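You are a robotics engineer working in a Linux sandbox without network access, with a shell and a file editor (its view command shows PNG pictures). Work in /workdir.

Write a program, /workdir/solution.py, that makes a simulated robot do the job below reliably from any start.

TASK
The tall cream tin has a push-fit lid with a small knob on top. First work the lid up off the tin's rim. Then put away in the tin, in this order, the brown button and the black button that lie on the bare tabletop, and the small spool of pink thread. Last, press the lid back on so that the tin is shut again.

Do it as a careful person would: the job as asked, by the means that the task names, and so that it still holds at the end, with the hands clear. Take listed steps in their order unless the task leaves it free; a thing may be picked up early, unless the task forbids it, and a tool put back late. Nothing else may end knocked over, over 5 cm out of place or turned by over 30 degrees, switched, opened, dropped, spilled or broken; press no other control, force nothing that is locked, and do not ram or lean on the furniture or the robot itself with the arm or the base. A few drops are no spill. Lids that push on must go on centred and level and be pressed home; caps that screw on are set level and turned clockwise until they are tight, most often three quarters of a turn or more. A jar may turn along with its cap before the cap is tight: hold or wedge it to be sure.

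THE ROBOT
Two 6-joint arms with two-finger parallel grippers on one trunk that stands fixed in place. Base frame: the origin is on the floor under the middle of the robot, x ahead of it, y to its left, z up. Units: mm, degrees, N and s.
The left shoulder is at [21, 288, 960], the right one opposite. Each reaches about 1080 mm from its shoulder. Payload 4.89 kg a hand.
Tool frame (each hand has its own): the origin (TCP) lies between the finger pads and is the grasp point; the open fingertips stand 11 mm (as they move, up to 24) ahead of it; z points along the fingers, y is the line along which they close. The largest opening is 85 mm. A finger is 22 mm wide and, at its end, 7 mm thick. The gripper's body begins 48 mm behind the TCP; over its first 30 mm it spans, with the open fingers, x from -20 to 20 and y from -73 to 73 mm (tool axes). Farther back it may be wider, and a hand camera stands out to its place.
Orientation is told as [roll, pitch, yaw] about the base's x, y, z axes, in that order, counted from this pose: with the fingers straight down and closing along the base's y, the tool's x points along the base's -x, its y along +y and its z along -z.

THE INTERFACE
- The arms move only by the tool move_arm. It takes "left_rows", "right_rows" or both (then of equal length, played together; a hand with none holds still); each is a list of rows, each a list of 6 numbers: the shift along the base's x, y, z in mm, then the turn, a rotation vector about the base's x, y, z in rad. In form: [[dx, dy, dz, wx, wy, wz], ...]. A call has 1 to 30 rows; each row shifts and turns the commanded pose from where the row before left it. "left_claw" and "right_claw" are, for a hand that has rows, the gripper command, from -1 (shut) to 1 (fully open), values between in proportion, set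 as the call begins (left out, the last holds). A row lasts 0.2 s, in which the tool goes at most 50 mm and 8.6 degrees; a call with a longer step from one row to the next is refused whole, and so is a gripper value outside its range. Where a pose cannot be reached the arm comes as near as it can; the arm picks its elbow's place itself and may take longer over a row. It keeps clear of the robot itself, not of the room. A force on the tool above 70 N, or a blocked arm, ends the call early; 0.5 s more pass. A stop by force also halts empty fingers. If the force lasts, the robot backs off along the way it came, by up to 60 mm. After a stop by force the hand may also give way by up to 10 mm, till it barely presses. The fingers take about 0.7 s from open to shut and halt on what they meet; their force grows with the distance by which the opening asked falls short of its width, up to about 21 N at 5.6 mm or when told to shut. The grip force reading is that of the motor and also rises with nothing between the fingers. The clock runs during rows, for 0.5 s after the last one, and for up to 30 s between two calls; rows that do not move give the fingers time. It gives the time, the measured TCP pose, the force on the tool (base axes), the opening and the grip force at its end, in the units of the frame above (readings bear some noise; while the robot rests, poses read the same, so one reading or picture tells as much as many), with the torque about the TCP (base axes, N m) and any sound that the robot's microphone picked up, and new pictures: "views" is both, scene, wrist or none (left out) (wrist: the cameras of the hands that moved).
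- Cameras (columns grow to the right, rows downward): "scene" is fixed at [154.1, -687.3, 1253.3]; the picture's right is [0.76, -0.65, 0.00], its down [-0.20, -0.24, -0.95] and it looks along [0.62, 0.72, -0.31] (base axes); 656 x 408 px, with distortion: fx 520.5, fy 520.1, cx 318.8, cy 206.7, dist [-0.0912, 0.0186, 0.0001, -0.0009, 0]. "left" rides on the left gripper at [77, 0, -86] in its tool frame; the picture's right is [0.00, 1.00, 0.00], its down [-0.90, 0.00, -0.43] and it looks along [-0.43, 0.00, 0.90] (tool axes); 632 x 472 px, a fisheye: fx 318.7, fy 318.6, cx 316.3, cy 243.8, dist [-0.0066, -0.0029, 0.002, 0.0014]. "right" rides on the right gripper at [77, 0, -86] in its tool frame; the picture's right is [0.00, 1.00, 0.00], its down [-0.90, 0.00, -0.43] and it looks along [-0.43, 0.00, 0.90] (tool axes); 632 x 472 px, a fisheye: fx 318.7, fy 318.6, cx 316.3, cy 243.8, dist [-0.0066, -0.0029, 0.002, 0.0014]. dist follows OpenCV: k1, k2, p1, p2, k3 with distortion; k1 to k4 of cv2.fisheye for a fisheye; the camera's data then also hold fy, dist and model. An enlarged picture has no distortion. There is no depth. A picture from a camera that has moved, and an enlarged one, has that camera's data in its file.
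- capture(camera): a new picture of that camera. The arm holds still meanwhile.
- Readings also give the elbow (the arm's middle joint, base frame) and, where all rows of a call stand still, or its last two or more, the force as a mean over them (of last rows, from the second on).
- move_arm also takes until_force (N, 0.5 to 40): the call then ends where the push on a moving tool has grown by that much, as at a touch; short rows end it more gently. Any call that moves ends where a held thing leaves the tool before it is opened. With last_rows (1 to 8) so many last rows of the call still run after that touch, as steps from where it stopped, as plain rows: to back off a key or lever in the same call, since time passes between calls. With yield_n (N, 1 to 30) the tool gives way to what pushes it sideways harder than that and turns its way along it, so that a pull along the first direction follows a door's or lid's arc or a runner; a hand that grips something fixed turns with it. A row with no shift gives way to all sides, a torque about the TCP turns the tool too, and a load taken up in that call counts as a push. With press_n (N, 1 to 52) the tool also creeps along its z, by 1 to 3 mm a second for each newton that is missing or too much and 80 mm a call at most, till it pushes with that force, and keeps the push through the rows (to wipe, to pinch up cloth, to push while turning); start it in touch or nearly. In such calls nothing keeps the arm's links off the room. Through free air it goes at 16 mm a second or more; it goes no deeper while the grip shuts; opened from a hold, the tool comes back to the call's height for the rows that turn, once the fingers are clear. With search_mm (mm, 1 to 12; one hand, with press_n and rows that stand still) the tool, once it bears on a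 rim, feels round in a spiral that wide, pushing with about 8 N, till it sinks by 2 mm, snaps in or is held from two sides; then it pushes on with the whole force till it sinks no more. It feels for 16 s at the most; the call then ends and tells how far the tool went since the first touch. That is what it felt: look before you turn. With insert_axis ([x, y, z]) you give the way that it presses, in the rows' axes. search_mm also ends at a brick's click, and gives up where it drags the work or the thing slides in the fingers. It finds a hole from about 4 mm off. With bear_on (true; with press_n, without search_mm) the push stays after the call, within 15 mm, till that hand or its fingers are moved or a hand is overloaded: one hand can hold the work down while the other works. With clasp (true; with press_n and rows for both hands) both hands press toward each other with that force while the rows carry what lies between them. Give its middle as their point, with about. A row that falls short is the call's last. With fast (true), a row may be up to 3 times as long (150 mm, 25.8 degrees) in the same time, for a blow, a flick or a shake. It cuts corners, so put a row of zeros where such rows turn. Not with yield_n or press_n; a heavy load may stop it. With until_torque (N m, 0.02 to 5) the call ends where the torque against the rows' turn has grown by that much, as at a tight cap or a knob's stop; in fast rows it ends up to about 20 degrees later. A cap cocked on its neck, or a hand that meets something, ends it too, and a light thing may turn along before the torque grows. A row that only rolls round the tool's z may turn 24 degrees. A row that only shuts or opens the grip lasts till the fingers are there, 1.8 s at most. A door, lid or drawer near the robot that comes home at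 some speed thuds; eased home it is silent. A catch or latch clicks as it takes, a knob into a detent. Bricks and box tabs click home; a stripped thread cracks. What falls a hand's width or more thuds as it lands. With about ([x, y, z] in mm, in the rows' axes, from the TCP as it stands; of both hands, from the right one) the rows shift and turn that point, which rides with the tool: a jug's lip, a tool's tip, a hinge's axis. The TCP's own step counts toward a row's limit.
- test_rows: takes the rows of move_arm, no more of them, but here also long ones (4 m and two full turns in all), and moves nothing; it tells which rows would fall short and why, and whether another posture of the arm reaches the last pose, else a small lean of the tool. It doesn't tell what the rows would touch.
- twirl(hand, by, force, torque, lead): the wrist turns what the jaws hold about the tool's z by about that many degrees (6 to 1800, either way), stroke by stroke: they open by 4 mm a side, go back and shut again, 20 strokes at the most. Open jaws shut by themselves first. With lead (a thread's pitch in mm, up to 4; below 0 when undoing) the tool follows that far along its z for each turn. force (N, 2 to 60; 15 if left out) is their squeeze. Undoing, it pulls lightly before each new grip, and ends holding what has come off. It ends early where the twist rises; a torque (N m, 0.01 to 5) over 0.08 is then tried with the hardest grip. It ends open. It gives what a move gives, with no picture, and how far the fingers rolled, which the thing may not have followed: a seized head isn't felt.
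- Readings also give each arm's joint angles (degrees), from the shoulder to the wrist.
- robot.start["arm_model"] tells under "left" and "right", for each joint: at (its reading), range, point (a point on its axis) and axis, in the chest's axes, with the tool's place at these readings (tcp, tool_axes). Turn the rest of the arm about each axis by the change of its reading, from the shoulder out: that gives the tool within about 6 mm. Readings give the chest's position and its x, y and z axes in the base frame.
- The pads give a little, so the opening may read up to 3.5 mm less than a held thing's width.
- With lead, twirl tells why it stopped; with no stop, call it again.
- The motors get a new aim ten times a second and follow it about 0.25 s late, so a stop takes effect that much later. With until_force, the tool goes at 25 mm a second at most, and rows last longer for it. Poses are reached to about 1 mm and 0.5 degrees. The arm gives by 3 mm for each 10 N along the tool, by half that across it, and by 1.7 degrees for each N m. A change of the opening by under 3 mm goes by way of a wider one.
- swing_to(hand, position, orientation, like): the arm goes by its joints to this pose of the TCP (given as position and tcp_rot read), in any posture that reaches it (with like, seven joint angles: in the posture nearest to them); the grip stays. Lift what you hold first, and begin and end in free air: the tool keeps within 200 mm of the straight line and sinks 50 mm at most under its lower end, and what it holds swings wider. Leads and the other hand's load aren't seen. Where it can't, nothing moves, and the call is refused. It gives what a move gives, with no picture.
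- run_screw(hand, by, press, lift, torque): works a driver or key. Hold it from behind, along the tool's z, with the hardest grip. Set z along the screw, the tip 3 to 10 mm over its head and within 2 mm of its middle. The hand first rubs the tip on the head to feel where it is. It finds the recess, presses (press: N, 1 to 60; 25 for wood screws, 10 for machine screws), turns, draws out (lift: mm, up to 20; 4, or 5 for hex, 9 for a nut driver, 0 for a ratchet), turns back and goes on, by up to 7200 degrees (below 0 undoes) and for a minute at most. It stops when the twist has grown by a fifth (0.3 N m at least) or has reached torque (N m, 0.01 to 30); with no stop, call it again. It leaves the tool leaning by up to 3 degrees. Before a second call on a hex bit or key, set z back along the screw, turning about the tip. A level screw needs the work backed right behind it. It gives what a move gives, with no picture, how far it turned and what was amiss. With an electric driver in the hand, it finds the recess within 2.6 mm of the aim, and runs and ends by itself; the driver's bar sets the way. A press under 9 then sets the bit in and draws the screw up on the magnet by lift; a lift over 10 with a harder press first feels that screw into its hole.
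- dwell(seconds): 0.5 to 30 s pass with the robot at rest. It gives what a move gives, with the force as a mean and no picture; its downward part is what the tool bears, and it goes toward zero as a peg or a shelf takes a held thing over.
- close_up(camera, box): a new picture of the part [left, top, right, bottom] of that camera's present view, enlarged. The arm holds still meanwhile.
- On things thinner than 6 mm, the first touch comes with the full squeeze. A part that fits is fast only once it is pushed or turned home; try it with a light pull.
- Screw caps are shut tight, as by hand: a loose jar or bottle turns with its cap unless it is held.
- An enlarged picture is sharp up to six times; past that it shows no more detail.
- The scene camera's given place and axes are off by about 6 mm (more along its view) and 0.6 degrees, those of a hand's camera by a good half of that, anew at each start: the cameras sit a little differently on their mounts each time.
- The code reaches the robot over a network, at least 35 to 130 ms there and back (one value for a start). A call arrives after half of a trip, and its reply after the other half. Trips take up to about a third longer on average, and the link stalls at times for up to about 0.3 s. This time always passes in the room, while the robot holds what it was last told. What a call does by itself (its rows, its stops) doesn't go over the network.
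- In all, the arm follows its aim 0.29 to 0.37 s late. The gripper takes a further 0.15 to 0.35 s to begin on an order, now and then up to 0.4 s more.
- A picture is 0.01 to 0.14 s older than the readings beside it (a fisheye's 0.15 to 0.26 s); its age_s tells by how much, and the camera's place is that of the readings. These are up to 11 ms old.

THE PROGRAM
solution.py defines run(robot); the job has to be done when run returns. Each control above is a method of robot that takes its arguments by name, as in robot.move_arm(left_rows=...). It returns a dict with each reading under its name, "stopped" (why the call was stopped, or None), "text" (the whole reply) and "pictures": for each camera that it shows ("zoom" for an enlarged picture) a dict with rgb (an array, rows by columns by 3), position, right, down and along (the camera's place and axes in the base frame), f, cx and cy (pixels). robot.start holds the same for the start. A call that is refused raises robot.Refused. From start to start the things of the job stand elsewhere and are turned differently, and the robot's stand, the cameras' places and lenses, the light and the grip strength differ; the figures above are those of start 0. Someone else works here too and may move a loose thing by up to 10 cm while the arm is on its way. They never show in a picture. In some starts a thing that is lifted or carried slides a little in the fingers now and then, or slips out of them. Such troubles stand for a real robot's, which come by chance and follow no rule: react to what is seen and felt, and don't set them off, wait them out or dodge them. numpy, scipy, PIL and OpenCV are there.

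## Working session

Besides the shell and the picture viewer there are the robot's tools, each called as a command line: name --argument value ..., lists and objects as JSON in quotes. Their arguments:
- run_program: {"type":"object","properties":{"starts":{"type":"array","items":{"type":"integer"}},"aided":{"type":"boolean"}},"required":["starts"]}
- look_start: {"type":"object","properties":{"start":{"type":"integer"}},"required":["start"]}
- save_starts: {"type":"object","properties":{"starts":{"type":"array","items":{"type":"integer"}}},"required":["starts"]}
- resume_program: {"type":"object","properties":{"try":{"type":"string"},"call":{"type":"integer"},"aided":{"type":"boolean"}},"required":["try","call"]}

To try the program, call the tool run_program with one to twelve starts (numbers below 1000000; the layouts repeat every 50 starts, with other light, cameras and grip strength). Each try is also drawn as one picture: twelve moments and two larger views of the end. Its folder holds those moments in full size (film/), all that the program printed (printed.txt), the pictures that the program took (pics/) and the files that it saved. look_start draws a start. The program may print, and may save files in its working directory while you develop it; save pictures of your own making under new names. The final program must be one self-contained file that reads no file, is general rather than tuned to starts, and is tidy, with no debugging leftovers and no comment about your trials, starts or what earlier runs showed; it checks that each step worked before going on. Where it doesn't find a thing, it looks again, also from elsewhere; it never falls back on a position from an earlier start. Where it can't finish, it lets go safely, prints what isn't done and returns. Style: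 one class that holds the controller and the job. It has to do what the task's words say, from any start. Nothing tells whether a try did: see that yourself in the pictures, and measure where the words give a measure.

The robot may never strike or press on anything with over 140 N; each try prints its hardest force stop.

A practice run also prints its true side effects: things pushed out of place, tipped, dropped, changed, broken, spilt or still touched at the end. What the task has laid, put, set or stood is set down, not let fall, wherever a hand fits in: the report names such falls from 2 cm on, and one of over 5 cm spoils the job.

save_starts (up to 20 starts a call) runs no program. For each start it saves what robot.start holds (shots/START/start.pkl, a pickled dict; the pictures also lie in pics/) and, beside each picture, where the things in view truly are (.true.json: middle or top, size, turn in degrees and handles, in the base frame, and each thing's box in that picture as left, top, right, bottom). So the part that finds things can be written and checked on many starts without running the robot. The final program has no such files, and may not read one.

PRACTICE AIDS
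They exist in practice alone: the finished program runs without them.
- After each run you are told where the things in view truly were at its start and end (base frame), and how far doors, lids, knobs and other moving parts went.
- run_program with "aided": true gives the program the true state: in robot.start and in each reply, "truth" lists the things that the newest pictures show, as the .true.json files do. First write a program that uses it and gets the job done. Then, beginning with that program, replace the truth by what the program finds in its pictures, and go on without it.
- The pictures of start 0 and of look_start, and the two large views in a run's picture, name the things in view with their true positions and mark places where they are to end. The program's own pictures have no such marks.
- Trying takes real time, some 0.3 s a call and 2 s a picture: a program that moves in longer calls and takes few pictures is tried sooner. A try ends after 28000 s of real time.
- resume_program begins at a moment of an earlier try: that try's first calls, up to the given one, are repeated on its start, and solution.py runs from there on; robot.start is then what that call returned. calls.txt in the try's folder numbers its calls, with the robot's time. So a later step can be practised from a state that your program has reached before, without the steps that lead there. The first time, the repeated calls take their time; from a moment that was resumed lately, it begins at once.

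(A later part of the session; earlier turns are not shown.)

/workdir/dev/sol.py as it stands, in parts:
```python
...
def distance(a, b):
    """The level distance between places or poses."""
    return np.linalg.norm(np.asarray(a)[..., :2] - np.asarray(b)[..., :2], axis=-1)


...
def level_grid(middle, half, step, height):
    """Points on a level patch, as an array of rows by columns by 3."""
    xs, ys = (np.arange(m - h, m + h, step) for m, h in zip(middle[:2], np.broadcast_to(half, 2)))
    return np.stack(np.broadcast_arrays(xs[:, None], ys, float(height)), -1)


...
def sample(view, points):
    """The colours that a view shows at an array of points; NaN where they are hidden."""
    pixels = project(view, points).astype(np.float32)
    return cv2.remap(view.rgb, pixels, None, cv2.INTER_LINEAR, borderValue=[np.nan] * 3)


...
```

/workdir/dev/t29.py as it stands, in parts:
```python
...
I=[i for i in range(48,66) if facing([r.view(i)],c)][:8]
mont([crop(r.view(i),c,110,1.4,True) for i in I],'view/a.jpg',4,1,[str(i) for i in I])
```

run_program --starts '[30,31,32,33,34,35,36,37,38,39]'

```text
start 30: the program ran to its end; ended at 259 s after 176 calls; force stops 0; side effects: none; picture: runs/027_start30/film.png
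truly, at the start (base frame, mm): button tin middle [872.0, -41.0, 827.0], turned 113.0 degrees; button middle [804.0, -160.0, 762.0], turned -66.0 degrees; button middle [976.0, 115.0, 762.0], turned 74.0 degrees; thread spool middle [844.0, 327.0, 781.0], turned 115.0 degrees; lid middle [872.0, -41.0, 903.0], turned 113.0 degrees
truly, at the end (base frame, mm): button tin middle [872.0, -41.0, 827.0], turned 113.0 degrees; button middle [855.0, -19.0, 766.0], turned -69.0 degrees; button middle [843.0, -65.0, 766.0], turned 98.0 degrees; thread spool middle [889.0, -34.0, 778.0], turned 89.0 degrees
truly, parts that move: presser lever turns from 0 (shut) to 70 (open) degrees: -0 at the start, -0 to -0 on the way, -0 at the end; thread tension nut turns from -150 (shut) to 150 (open) degrees: 0 at the start, 0 to 0 on the way, 0 at the end; zip tape turns from 0 (shut) to 100 (open) degrees: 0.3 at the start, 0.3 to 0.3 on the way, 0.3 at the end; lower zip pull turns from 0 (shut) to 165 (open) degrees: -0 at the start, -0 to -0 on the way, -0 at the end; zip tape turns from 0 (shut) to 100 (open) degrees: 0.2 at the start, 0.2 to 0.2 on the way, 0.2 at the end; lower zip slider slides from 0 (shut) to 413 (open) mm: 0 at the start, 0 to 0 on the way, 0 at the end; zip tape turns from 0 (shut) to 100 (open) degrees: 0 at the start, 0 to 0 on the way, 0 at the end; zip tape turns from 0 (shut) to 100 (open) degrees: 0.1 at the start, 0.1 to 0.1 on the way, 0.1 at the end
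Done: both buttons and the spool are in the tin, and its lid is pressed home.

start 31: the program ran to its end; ended at 286 s after 182 calls; force stops 0; side effects: none; picture: runs/027_start31/film.png
truly, at the start (base frame, mm): button tin middle [803.0, -376.0, 827.0], turned 56.0 degrees; button middle [706.0, -139.0, 762.0], turned 113.0 degrees; button middle [910.0, -92.0, 762.0], turned -6.0 degrees; thread spool middle [767.0, 253.0, 781.0], turned -45.0 degrees; lid middle [803.0, -376.0, 903.0], turned 56.0 degrees
truly, at the end (base frame, mm): button tin middle [803.0, -376.0, 827.0], turned 56.0 degrees; thread spool middle [823.0, -370.0, 785.0], turned -38.0 degrees; lid middle [803.0, -376.0, 903.0], turned 56.0 degrees
truly, parts that move: presser lever turns from 0 (shut) to 70 (open) degrees: -0 at the start, -0 to -0 on the way, -0 at the end; zip tape turns from 0 (shut) to 100 (open) degrees: 0.3 at the start, 0.3 to 0.3 on the way, 0.3 at the end; thread tension nut turns from -150 (shut) to 150 (open) degrees: 0 at the start, 0 to 0 on the way, 0 at the end; bobbin cover slides from 0 (shut) to 68 (open) mm: 0 at the start, 0 to 0 on the way, 0 at the end; needle bar slides from 0 (shut) to 23 (open) mm: 0 at the start, 0 to 0 on the way, 0 at the end; presser bar slides from 0 (shut) to 12 (open) mm: -0 at the start, -0 to -0 on the way, -0 at the end; sprung presser shoe slides from 0 (shut) to 6 (open) mm: -0 at the start, -0 to -0 on the way, -0 at the end; roller foot turns from 0 (shut) to 360 (open) degrees: 0 at the start, 0 to 0 on the way, 0 at the end
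Done: both buttons and the spool are in the tin, and its lid is pressed home.

start 32: the program ran to its end; ended at 321 s after 215 calls; force stops 0; side effects: none; picture: runs/027_start32/film.png
truly, at the start (base frame, mm): button tin middle [888.0, -367.0, 827.0], turned -48.0 degrees; button middle [784.0, -263.0, 762.0], turned 83.0 degrees; button middle [723.0, 36.0, 762.0], turned -84.0 degrees; thread spool middle [780.0, 216.0, 781.0], turned 95.0 degrees; lid middle [888.0, -367.0, 903.0], turned -48.0 degrees
truly, at the end (base frame, mm): button tin middle [888.0, -365.0, 827.0], turned -48.0 degrees; thread spool middle [868.0, -361.0, 788.0], turned 50.0 degrees
truly, parts that move: presser lever turns from 0 (shut) to 70 (open) degrees: -0 at the start, -0 to -0 on the way, -0 at the end; zip tape turns from 0 (shut) to 100 (open) degrees: 0.3 at the start, -0 to 0.3 on the way, 0.3 at the end; thread tension nut turns from -150 (shut) to 150 (open) degrees: 0 at the start, 0 to 0 on the way, 0 at the end; bobbin cover slides from 0 (shut) to 68 (open) mm: 0 at the start, 0 to 0 on the way, 0 at the end; zip tape turns from 0 (shut) to 100 (open) degrees: 0.3 at the start, 0.3 to 0.3 on the way, 0.3 at the end; zip tape turns from 0 (shut) to 100 (open) degrees: 0 at the start, 0 to 0 on the way, 0 at the end; needle bar slides from 0 (shut) to 23 (open) mm: 0 at the start, 0 to 0 on the way, 0 at the end; presser bar slides from 0 (shut) to 12 (open) mm: -0 at the start, -0 to -0 on the way, -0 at the end
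Done: both buttons and the spool are in the tin, and its lid is pressed home.

start 33: the program ran to its end; ended at 294 s after 198 calls; force stops 0; side effects: none; picture: runs/027_start33/film.png
truly, at the start (base frame, mm): button tin middle [928.0, -80.0, 827.0], turned -22.0 degrees; button middle [829.0, 222.0, 762.0], turned 76.0 degrees; button middle [970.0, 82.0, 762.0], turned 15.0 degrees; thread spool middle [756.0, 173.0, 781.0], turned 32.0 degrees
truly, at the end (base frame, mm): button tin middle [927.0, -79.0, 827.0], turned -22.0 degrees; button middle [941.0, -70.0, 769.0], turned -14.0 degrees
truly, parts that move: presser lever turns from 0 (shut) to 70 (open) degrees: -0 at the start, -0 to -0 on the way, -0 at the end; zip tape turns from 0 (shut) to 100 (open) degrees: 0.3 at the start, 0.3 to 0.3 on the way, 0.3 at the end; zip tape turns from 0 (shut) to 100 (open) degrees: 0.2 at the start, 0.2 to 0.2 on the way, 0.2 at the end; zip tape turns from 0 (shut) to 100 (open) degrees: 0 at the start, 0 to 0 on the way, 0 at the end; zip tape turns from 0 (shut) to 100 (open) degrees: 0.1 at the start, 0.1 to 0.1 on the way, 0.1 at the end; zip tape turns from 0 (shut) to 100 (open) degrees: -0 at the start, -0 to -0 on the way, -0 at the end; zip tape turns from 0 (shut) to 100 (open) degrees: -0 at the start, -0 to -0 on the way, -0 at the end; zip tape turns from 0 (shut) to 100 (open) degrees: -0.1 at the start, -0.1 to -0.1 on the way, -0.1 at the end
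Done: both buttons and the spool are in the tin, and its lid is pressed home.

start 34: the program ran to its end; ended at 247 s after 161 calls; force stops 0; side effects: none; picture: runs/027_start34/film.png
truly, at the start (base frame, mm): button tin middle [911.0, -301.0, 827.0], turned 78.0 degrees; button middle [729.0, -128.0, 762.0], turned 63.0 degrees; button middle [924.0, -189.0, 762.0], turned -77.0 degrees; thread spool middle [899.0, -42.0, 781.0], turned 86.0 degrees
truly, at the end (base frame, mm): button tin middle [911.0, -300.0, 827.0], turned 78.0 degrees; button middle [902.0, -300.0, 766.0], turned 37.0 degrees; button middle [895.0, -269.0, 766.0], turned 76.0 degrees; thread spool middle [913.0, -327.0, 778.0], turned -60.0 degrees
truly, parts that move: presser lever turns from 0 (shut) to 70 (open) degrees: -0 at the start, -0 to -0 on the way, -0 at the end; zip tape turns from 0 (shut) to 100 (open) degrees: 0.3 at the start, 0.3 to 0.3 on the way, 0.3 at the end; zip tape turns from 0 (shut) to 100 (open) degrees: 0.3 at the start, 0.3 to 0.3 on the way, 0.3 at the end; zip tape turns from 0 (shut) to 100 (open) degrees: 0 at the start, 0 to 0 on the way, 0 at the end; zip tape turns from 0 (shut) to 100 (open) degrees: 0.1 at the start, 0.1 to 0.1 on the way, 0.1 at the end; zip tape turns from 0 (shut) to 100 (open) degrees: -0.1 at the start, -0.1 to -0.1 on the way, -0.1 at the end; thread tension nut turns from -150 (shut) to 150 (open) degrees: 0 at the start, 0 to 0 on the way, 0 at the end; bobbin cover slides from 0 (shut) to 68 (open) mm: 0 at the start, 0 to 0 on the way, 0 at the end
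Done: both buttons and the spool are in the tin, and its lid is pressed home.

start 35: the program ran to its end; ended at 255 s after 174 calls; force stops 0; side effects: none; picture: runs/027_start35/film.png
truly, at the start (base frame, mm): button tin middle [738.0, -145.0, 827.0], turned -101.0 degrees; button middle [771.0, 233.0, 762.0], turned 121.0 degrees; button middle [802.0, 253.0, 762.0], turned -153.0 degrees; thread spool middle [725.0, -38.0, 781.0], turned 164.0 degrees; lid middle [738.0, -145.0, 903.0], turned -101.0 degrees
truly, at the end (base frame, mm): button tin middle [738.0, -147.0, 827.0], turned -101.0 degrees; button middle [761.0, -149.0, 766.0], turned 77.0 degrees; button middle [740.0, -182.0, 766.0], turned 146.0 degrees; thread spool middle [722.0, -131.0, 778.0], turned -94.0 degrees
truly, parts that move: presser lever turns from 0 (shut) to 70 (open) degrees: -0 at the start, -0 to -0 on the way, -0 at the end; thread tension nut turns from -150 (shut) to 150 (open) degrees: 0 at the start, 0 to 0 on the way, 0 at the end; bobbin cover slides from 0 (shut) to 68 (open) mm: 0 at the start, 0 to 0 on the way, 0 at the end; zip tape turns from 0 (shut) to 100 (open) degrees: 0.3 at the start, -0 to 0.3 on the way, 0.3 at the end; zip tape turns from 0 (shut) to 100 (open) degrees: 0.3 at the start, 0.3 to 0.3 on the way, 0.3 at the end; zip tape turns from 0 (shut) to 100 (open) degrees: 0 at the start, 0 to 0 on the way, 0 at the end; zip tape turns from 0 (shut) to 100 (open) degrees: 0.1 at the start, 0.1 to 0.1 on the way, 0.1 at the end; zip tape turns from 0 (shut) to 100 (open) degrees: 0.2 at the start, 0.2 to 0.2 on the way, 0.2 at the end
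Done: both buttons and the spool are in the tin, and its lid is pressed home.

start 36: the program ran to its end; ended at 405 s after 260 calls; force stops 0; side effects: none; picture: runs/027_start36/film.png
truly, at the start (base frame, mm): button tin middle [859.0, -261.0, 827.0], turned -31.0 degrees; button middle [657.0, 227.0, 762.0], turned 132.0 degrees; button middle [814.0, 193.0, 762.0], turned -127.0 degrees; thread spool middle [887.0, 165.0, 781.0], turned 0.0 degrees; lid middle [859.0, -261.0, 903.0], turned -31.0 degrees
truly, at the end (base frame, mm): button tin middle [859.0, -262.0, 827.0], turned -31.0 degrees; thread spool middle [855.0, -272.0, 785.0], turned -34.0 degrees
truly, parts that move: presser lever turns from 0 (shut) to 70 (open) degrees: -0 at the start, -0 to -0 on the way, -0 at the end; thread tension nut turns from -150 (shut) to 150 (open) degrees: 0 at the start, 0 to 0 on the way, 0 at the end; bobbin cover slides from 0 (shut) to 68 (open) mm: 0 at the start, 0 to 0 on the way, 0 at the end; zip tape turns from 0 (shut) to 100 (open) degrees: 0.3 at the start, -0 to 0.3 on the way, 0.3 at the end; zip tape turns from 0 (shut) to 100 (open) degrees: 0.3 at the start, 0.3 to 0.3 on the way, 0.3 at the end; zip tape turns from 0 (shut) to 100 (open) degrees: 0 at the start, 0 to 0 on the way, 0 at the end; zip tape turns from 0 (shut) to 100 (open) degrees: 0.1 at the start, 0.1 to 0.1 on the way, 0.1 at the end; zip tape turns from 0 (shut) to 100 (open) degrees: 0.2 at the start, 0.2 to 0.2 on the way, 0.2 at the end
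Done: both buttons and the spool are in the tin, and its lid is pressed home.

start 37: the program ran to its end; ended at 299 s after 197 calls; force stops 0; side effects: none; picture: runs/027_start37/film.png
truly, at the start (base frame, mm): button tin middle [926.0, -103.0, 827.0], turned -13.0 degrees; button middle [852.0, 110.0, 762.0], turned 60.0 degrees; button middle [786.0, 90.0, 762.0], turned -164.0 degrees; thread spool middle [801.0, 392.0, 781.0], turned -171.0 degrees
truly, at the end (base frame, mm): button tin middle [926.0, -101.0, 827.0], turned -13.0 degrees; thread spool middle [903.0, -112.0, 778.0], turned 114.0 degrees
truly, parts that move: presser lever turns from 0 (shut) to 70 (open) degrees: -0 at the start, -0 to -0 on the way, -0 at the end; thread tension nut turns from -150 (shut) to 150 (open) degrees: 0 at the start, 0 to 0 on the way, 0 at the end; zip tape turns from 0 (shut) to 100 (open) degrees: 0.3 at the start, 0.3 to 0.3 on the way, 0.3 at the end; zip tape turns from 0 (shut) to 100 (open) degrees: 0.3 at the start, 0.3 to 0.3 on the way, 0.3 at the end; zip tape turns from 0 (shut) to 100 (open) degrees: 0 at the start, 0 to 0 on the way, 0 at the end; zip tape turns from 0 (shut) to 100 (open) degrees: 0.1 at the start, 0.1 to 0.1 on the way, 0.1 at the end; zip tape turns from 0 (shut) to 100 (open) degrees: 0.2 at the start, 0.2 to 0.2 on the way, 0.2 at the end; zip tape turns from 0 (shut) to 100 (open) degrees: -0 at the start, -0 to -0 on the way, -0 at the end
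Done: both buttons and the spool are in the tin, and its lid is pressed home.

start 38: the program ran to its end; ended at 272 s after 183 calls; force stops 0; side effects: none; picture: runs/027_start38/film.png
truly, at the start (base frame, mm): button tin middle [922.0, -362.0, 827.0], turned -96.0 degrees; button middle [818.0, -47.0, 762.0], turned 75.0 degrees; button middle [718.0, 147.0, 762.0], turned 159.0 degrees; thread spool middle [871.0, -93.0, 781.0], turned -1.0 degrees
truly, at the end (base frame, mm): button tin middle [924.0, -361.0, 827.0], turned -96.0 degrees; button middle [921.0, -372.0, 766.0], turned 49.0 degrees; button middle [935.0, -397.0, 766.0], turned -41.0 degrees; thread spool middle [940.0, -364.0, 778.0], turned 38.0 degrees
truly, parts that move: presser lever turns from 0 (shut) to 70 (open) degrees: -0 at the start, -0 to -0 on the way, -0 at the end; zip tape turns from 0 (shut) to 100 (open) degrees: 0.3 at the start, 0.3 to 0.3 on the way, 0.3 at the end; zip tape turns from 0 (shut) to 100 (open) degrees: 0.3 at the start, 0.3 to 0.3 on the way, 0.3 at the end; thread tension nut turns from -150 (shut) to 150 (open) degrees: 0 at the start, 0 to 0 on the way, 0 at the end; bobbin cover slides from 0 (shut) to 68 (open) mm: 0 at the start, 0 to 0 on the way, 0 at the end; zip tape turns from 0 (shut) to 100 (open) degrees: 0 at the start, 0 to 0 on the way, 0 at the end; needle bar slides from 0 (shut) to 23 (open) mm: 0 at the start, 0 to 0 on the way, 0 at the end; presser bar slides from 0 (shut) to 12 (open) mm: -0 at the start, -0 to -0 on the way, -0 at the end
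Done: both buttons and the spool are in the tin, and its lid is pressed home.

start 39: the program ran to its end; ended at 301 s after 198 calls; force stops 0; side effects: none; picture: runs/027_start39/film.png
truly, at the start (base frame, mm): button tin middle [919.0, -134.0, 827.0], turned -165.0 degrees; button middle [885.0, 22.0, 762.0], turned 94.0 degrees; button middle [984.0, -18.0, 762.0], turned 120.0 degrees; thread spool middle [836.0, 242.0, 781.0], turned -76.0 degrees
truly, at the end (base frame, mm): button tin middle [918.0, -135.0, 827.0], turned -165.0 degrees; thread spool middle [904.0, -124.0, 778.0], turned -76.0 degrees
truly, parts that move: presser lever turns from 0 (shut) to 70 (open) degrees: -0 at the start, -0 to -0 on the way, -0 at the end; zip tape turns from 0 (shut) to 100 (open) degrees: 0.3 at the start, 0.3 to 0.3 on the way, 0.3 at the end; zip tape turns from 0 (shut) to 100 (open) degrees: 0 at the start, 0 to 0 on the way, 0 at the end; zip tape turns from 0 (shut) to 100 (open) degrees: 0.1 at the start, 0.1 to 0.1 on the way, 0.1 at the end; zip tape turns from 0 (shut) to 100 (open) degrees: 0.2 at the start, 0.2 to 0.2 on the way, 0.2 at the end; zip tape turns from 0 (shut) to 100 (open) degrees: -0 at the start, -0 to -0 on the way, -0 at the end; zip tape turns from 0 (shut) to 100 (open) degrees: -0 at the start, -0 to -0 on the way, -0 at the end; zip tape turns from 0 (shut) to 100 (open) degrees: 0.3 at the start, -0 to 0.3 on the way, 0.3 at the end
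Done: both buttons and the spool are in the tin, and its lid is pressed home.
```

```bash
cd /workdir; cmp solution.py dev/sol.py && echo same; ls runs/027_start36 runs/027_start36/film; ls runs/027_start36/pics | head -6; ls runs/027_start36/pics | wc -l; cat runs/027_start36/pics/$(ls runs/027_start36/pics | grep json | tail -1); cat mont.py
```

```text
same
runs/027_start36:
calls.txt
film
film.png
pics
printed.txt
solution.py

runs/027_start36/film:
00_0s.png
01_26s.png
02_48s.png
03_72s.png
04_100s.png
05_127s.png
06_150s.png
07_187s.png
08_237s.png
09_292s.png
10_342s.png
11_405s.png
000_left.json
000_left.png
000_right.json
000_right.png
000_scene.json
000_scene.png
86
{"position": [785.3, -279.1, 1050.1], "right": [-0.1959, 0.9806, 0.0011], "down": [0.883, 0.176, 0.4352], "along": [0.4265, 0.0862, -0.9004], "f": 318.7, "cx": 316.3, "cy": 243.8, "fy": 318.6, "dist": [-0.0066, -0.0029, 0.002, 0.0014], "model": "fisheye", "age_s": 0.191}import sys, cv2, numpy as np
def mont(files, out, cols=3, scale=1.0, labels=None):
    ims=[]
    for k,f in enumerate(files):
        im=cv2.imread(f) if isinstance(f,str) else f
        if scale!=1: im=cv2.resize(im,None,fx=scale,fy=scale,interpolation=cv2.INTER_AREA if scale<1 else cv2.INTER_CUBIC)
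        im=im.copy()
        cv2.putText(im,(labels[k] if labels else (f[-28:] if isinstance(f,str) else str(k))),(3,14),0,0.45,(0,255,255),1)
        ims.append(im)
    H=max(i.shape[0] for i in ims); W=max(i.shape[1] for i in ims)
    rows=(len(ims)+cols-1)//cols
    M=np.zeros((rows*H,cols*W,3),np.uint8)
    for k,i in enumerate(ims):
        M[(k//cols)*H:(k//cols)*H+i.shape[0],(k%cols)*W:(k%cols)*W+i.shape[1]]=i
    cv2.imwrite(out,M)
if __name__=='__main__':
    mont(sys.argv[4:],sys.argv[1],int(sys.argv[2]),float(sys.argv[3]))
```

```bash
cd /workdir; cat > dev/check.py <<'EOF'
"""check.py RUN start:x,y ... : the looks into the tin, the last close view of the lid and the end of each try"""
import sys,json,glob; sys.path[:0]=['dev','.']
from off import *
rows=[]
for a in sys.argv[2:]:
    s,xy=a.split(':'); tin=np.array(xy.split(','),float); d=f'runs/{sys.argv[1]}_start{s}'; looks=[]
    F=[f for f in sorted(glob.glob(d+'/pics/*.json')) if 'scene' not in f and '000_' not in f]
    def cut(f,z,half):
        c=json.load(open(f)); v=SimpleNamespace(eye=np.array(c['position']),axes=np.array([c['right'],c['down'],c['along']]).T,focal=np.array([c['f'],c['fy']]),centre=np.array([c['cx'],c['cy']]),dist=c['dist'],rgb=cv2.imread(f[:-4]+'png').astype('f4'))
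        im=np.nan_to_num(sample(v,level_grid(tin,half,half/80,z)))[:160,:160]
        return (255*np.clip(im/np.percentile(im[50:110,50:110],95)*.85,0,1)**.8).astype('u1')
    for f in F:
        p=json.load(open(f))['position']
        if distance(p,tin)<14 and abs(p[2]-1050)<5: looks.append(cut(f,763,62))
    n=len(looks); looks=(looks[:1]+looks[1:][-4:]+[np.zeros((160,160,3),'u1')]*5)[:5]
    end=cv2.imread(sorted(glob.glob(d+'/film/*'))[-1]); end=cv2.resize(end,(256,160),interpolation=cv2.INTER_AREA)
    row=np.hstack(looks+[cut(F[-1],900,80),end]); cv2.putText(row,f'{s} ({n})',(2,14),0,.5,(0,255,255),1); rows.append(row)
cv2.imwrite('view/a.jpg',np.vstack(rows))
EOF
python3 dev/check.py 027 30:872,-41 31:803,-376 32:888,-365 33:927,-79 34:911,-300 35:738,-147 36:859,-262 37:926,-101 38:924,-361 39:918,-135
```

```text
(no output)
```

View /workdir/view/a.jpg

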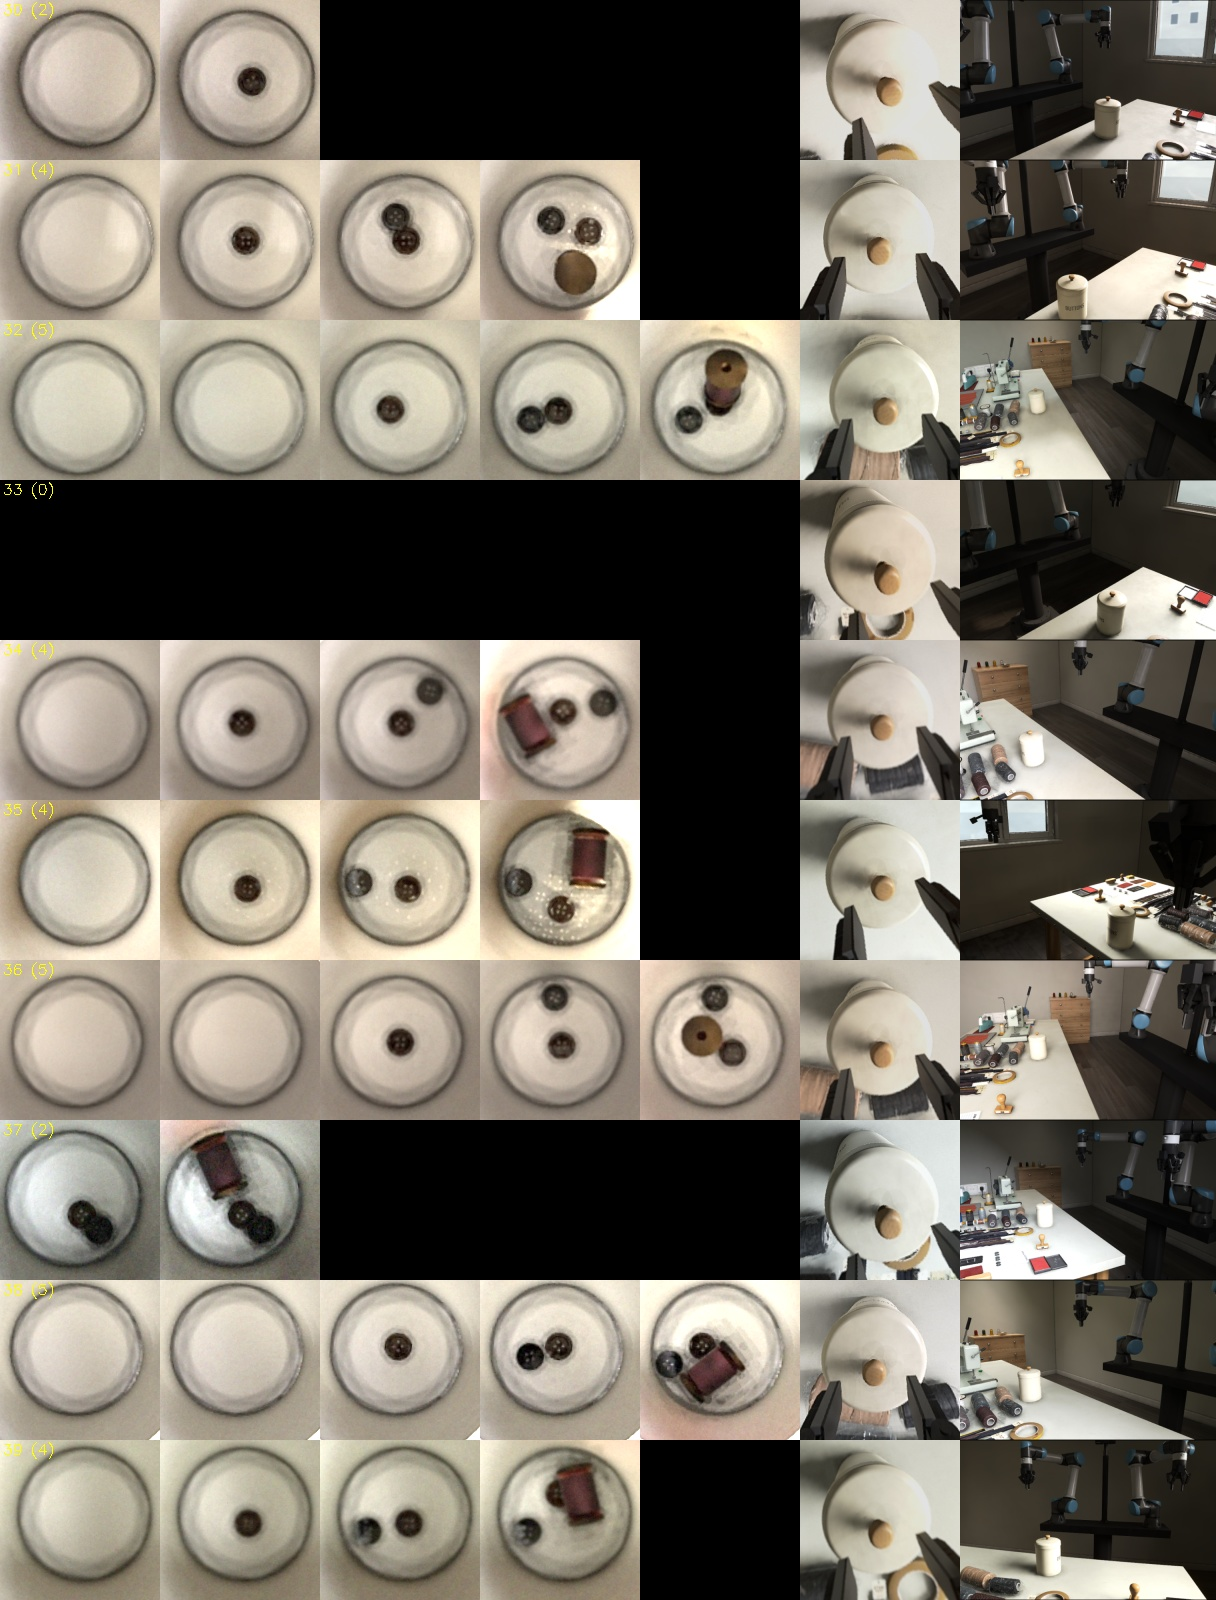

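```bash
cd /workdir; sed -i 's/distance(p,tin)<14 and abs(p\[2\]-1050)<5/distance(p,tin)<25 and abs(p[2]-1050)<14/' dev/check.py; python3 dev/check.py 027 30:872,-41 33:927,-79 37:926,-101; python3 - <<'EOF'
import json,glob,numpy as np
for s in (32,36,38):
    print(s,end=': ')
    for f in sorted(glob.glob(f'runs/027_start{s}/pics/*.json'))[11:]:
        p=json.load(open(f))['position']; n=f.split('/')[-1][:-5]
        print(n[:5],[int(v) for v in p],end='; ')
    print('\n')
EOF
```

```text
32: 035_r [810, -370, 1079]; 039_r [811, -372, 1065]; 057_r [888, -367, 1050]; 062_r [707, -280, 1062]; 067_r [708, -280, 917]; 082_r [886, -368, 1050]; 087_r [801, -155, 1092]; 090_r [834, -283, 1092]; 094_r [777, -224, 1062]; 098_r [777, -223, 917]; 110_r [810, -372, 1033]; 122_r [887, -367, 1050]; 126_r [660, -8, 1062]; 131_r [660, -9, 914]; 144_r [811, -372, 1033]; 154_r [887, -367, 1050]; 160_l [705, 235, 1062]; 164_l [705, 235, 939]; 169_l [780, 231, 1061]; 173_l [777, 230, 937]; 188_r [725, 21, 1057]; 192_r [728, 25, 936]; 202_r [812, -372, 1052]; 212_r [887, -367, 1050]; 217_r [813, -533, 1062]; 221_r [812, -532, 944]; 229_r [799, -481, 1052]; 245_r [809, -371, 1049]; 

36: 035_r [781, -276, 1077]; 039_r [785, -276, 1065]; 057_r [860, -260, 1050]; 063_r [606, 168, 1057]; 067_r [604, 167, 917]; 078_r [596, 177, 1060]; 085_l [639, 290, 916]; 102_r [680, 86, 1055]; 107_r [686, 88, 916]; 122_r [859, -261, 1051]; 127_r [783, -55, 1090]; 131_r [830, -175, 1094]; 134_r [773, -127, 1062]; 138_r [772, -128, 914]; 151_r [787, -275, 1035]; 161_r [860, -261, 1048]; 167_l [741, 213, 1061]; 171_l [740, 212, 917]; 187_r [685, 86, 1059]; 192_r [686, 89, 915]; 204_r [783, -276, 1035]; 215_r [859, -261, 1051]; 221_l [816, 188, 1062]; 225_l [812, 185, 940]; 241_r [714, 44, 1056]; 246_r [720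, 44, 937]; 257_r [783, -274, 1049]; 267_r [859, -261, 1050]; 271_r [790, -434, 1061]; 275_r [789, -437, 944]; 283_r [786, -390, 1053]; 294_r [785, -279, 1050]; 

38: 035_r [843, -368, 1078]; 039_r [845, -368, 1065]; 057_r [921, -362, 1049]; 062_r [744, -70, 1061]; 067_r [744, -69, 915]; 084_r [922, -361, 1049]; 089_r [811, -153, 1091]; 093_r [846, -282, 1092]; 096_r [790, -229, 1061]; 101_r [790, -229, 916]; 113_r [845, -368, 1033]; 124_r [922, -361, 1049]; 128_r [657, 93, 1061]; 133_r [659, 95, 916]; 145_r [844, -367, 1033]; 155_r [921, -362, 1051]; 160_r [798, -121, 1059]; 164_r [800, -122, 937]; 174_r [845, -367, 1050]; 184_r [922, -362, 1051]; 189_r [801, -523, 1061]; 193_r [800, -522, 945]; 201_r [834, -477, 1052]; 211_r [845, -367, 1050]; 
```

View /workdir/view/a.jpg

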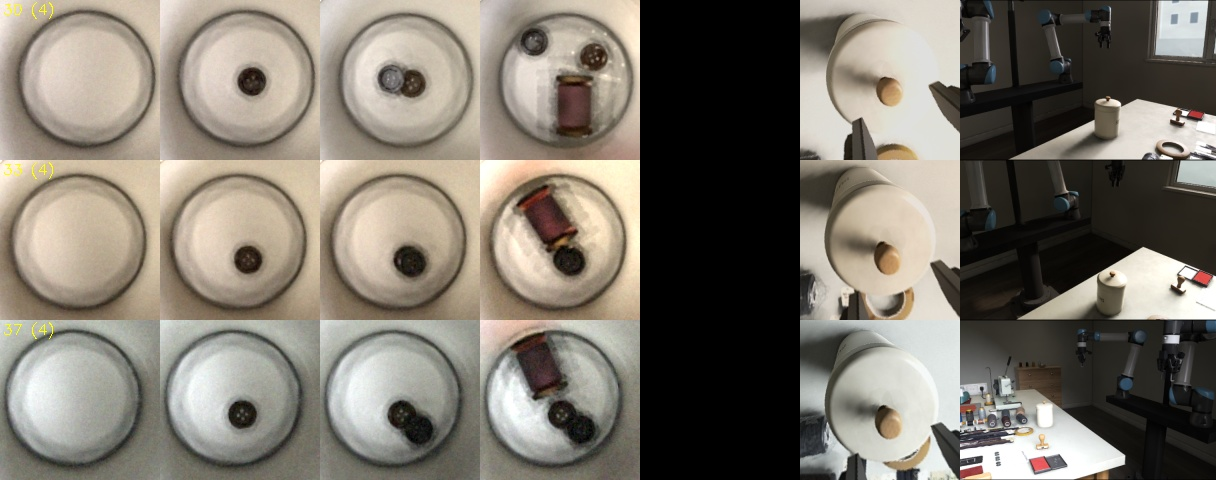

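```bash
cd /workdir && cmp solution.py dev/sol.py && wc -l solution.py && ls runs | tail -15 && for s in 30 31 32 33 34 35 36 37 38 39; do echo "== $s"; cat runs/027_start$s/printed.txt; wc -l runs/027_start$s/calls.txt; done; head -30 runs/027_start32/calls.txt
```

```text
1227 solution.py
025_start68
025_start69
025_start70
025_start71
026_start56
027_start30
027_start31
027_start32
027_start33
027_start34
027_start35
027_start36
027_start37
027_start38
027_start39
== 30
Done: both buttons and the spool are in the tin, and its lid is pressed home.
176 runs/027_start30/calls.txt
== 31
Done: both buttons and the spool are in the tin, and its lid is pressed home.
182 runs/027_start31/calls.txt
== 32
Done: both buttons and the spool are in the tin, and its lid is pressed home.
215 runs/027_start32/calls.txt
== 33
Done: both buttons and the spool are in the tin, and its lid is pressed home.
198 runs/027_start33/calls.txt
== 34
Done: both buttons and the spool are in the tin, and its lid is pressed home.
161 runs/027_start34/calls.txt
== 35
Done: both buttons and the spool are in the tin, and its lid is pressed home.
174 runs/027_start35/calls.txt
== 36
Done: both buttons and the spool are in the tin, and its lid is pressed home.
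260 runs/027_start36/calls.txt
== 37
Done: both buttons and the spool are in the tin, and its lid is pressed home.
197 runs/027_start37/calls.txt
== 38
Done: both buttons and the spool are in the tin, and its lid is pressed home.
183 runs/027_start38/calls.txt
== 39
Done: both buttons and the spool are in the tin, and its lid is pressed home.
198 runs/027_start39/calls.txt
1 1.6 s move_arm
2 4.5 s move_arm
3 5.5 s move_arm
4 5.6 s capture
5 7.2 s move_arm
6 8.2 s move_arm
7 8.3 s capture
8 10.1 s move_arm
9 11.0 s move_arm
10 11.2 s capture
11 12.7 s move_arm
12 13.7 s move_arm
13 13.8 s capture
14 18.1 s move_arm
15 21.0 s move_arm
16 22.0 s move_arm
17 22.1 s capture
18 23.7 s move_arm
19 24.6 s move_arm
20 24.8 s capture
21 27.6 s move_arm
22 29.5 s move_arm
23 29.6 s capture
24 31.2 s move_arm
25 32.1 s move_arm
26 32.3 s capture
27 40.0 s move_arm
28 41.0 s move_arm
29 41.1 s capture
30 42.5 s move_arm
```

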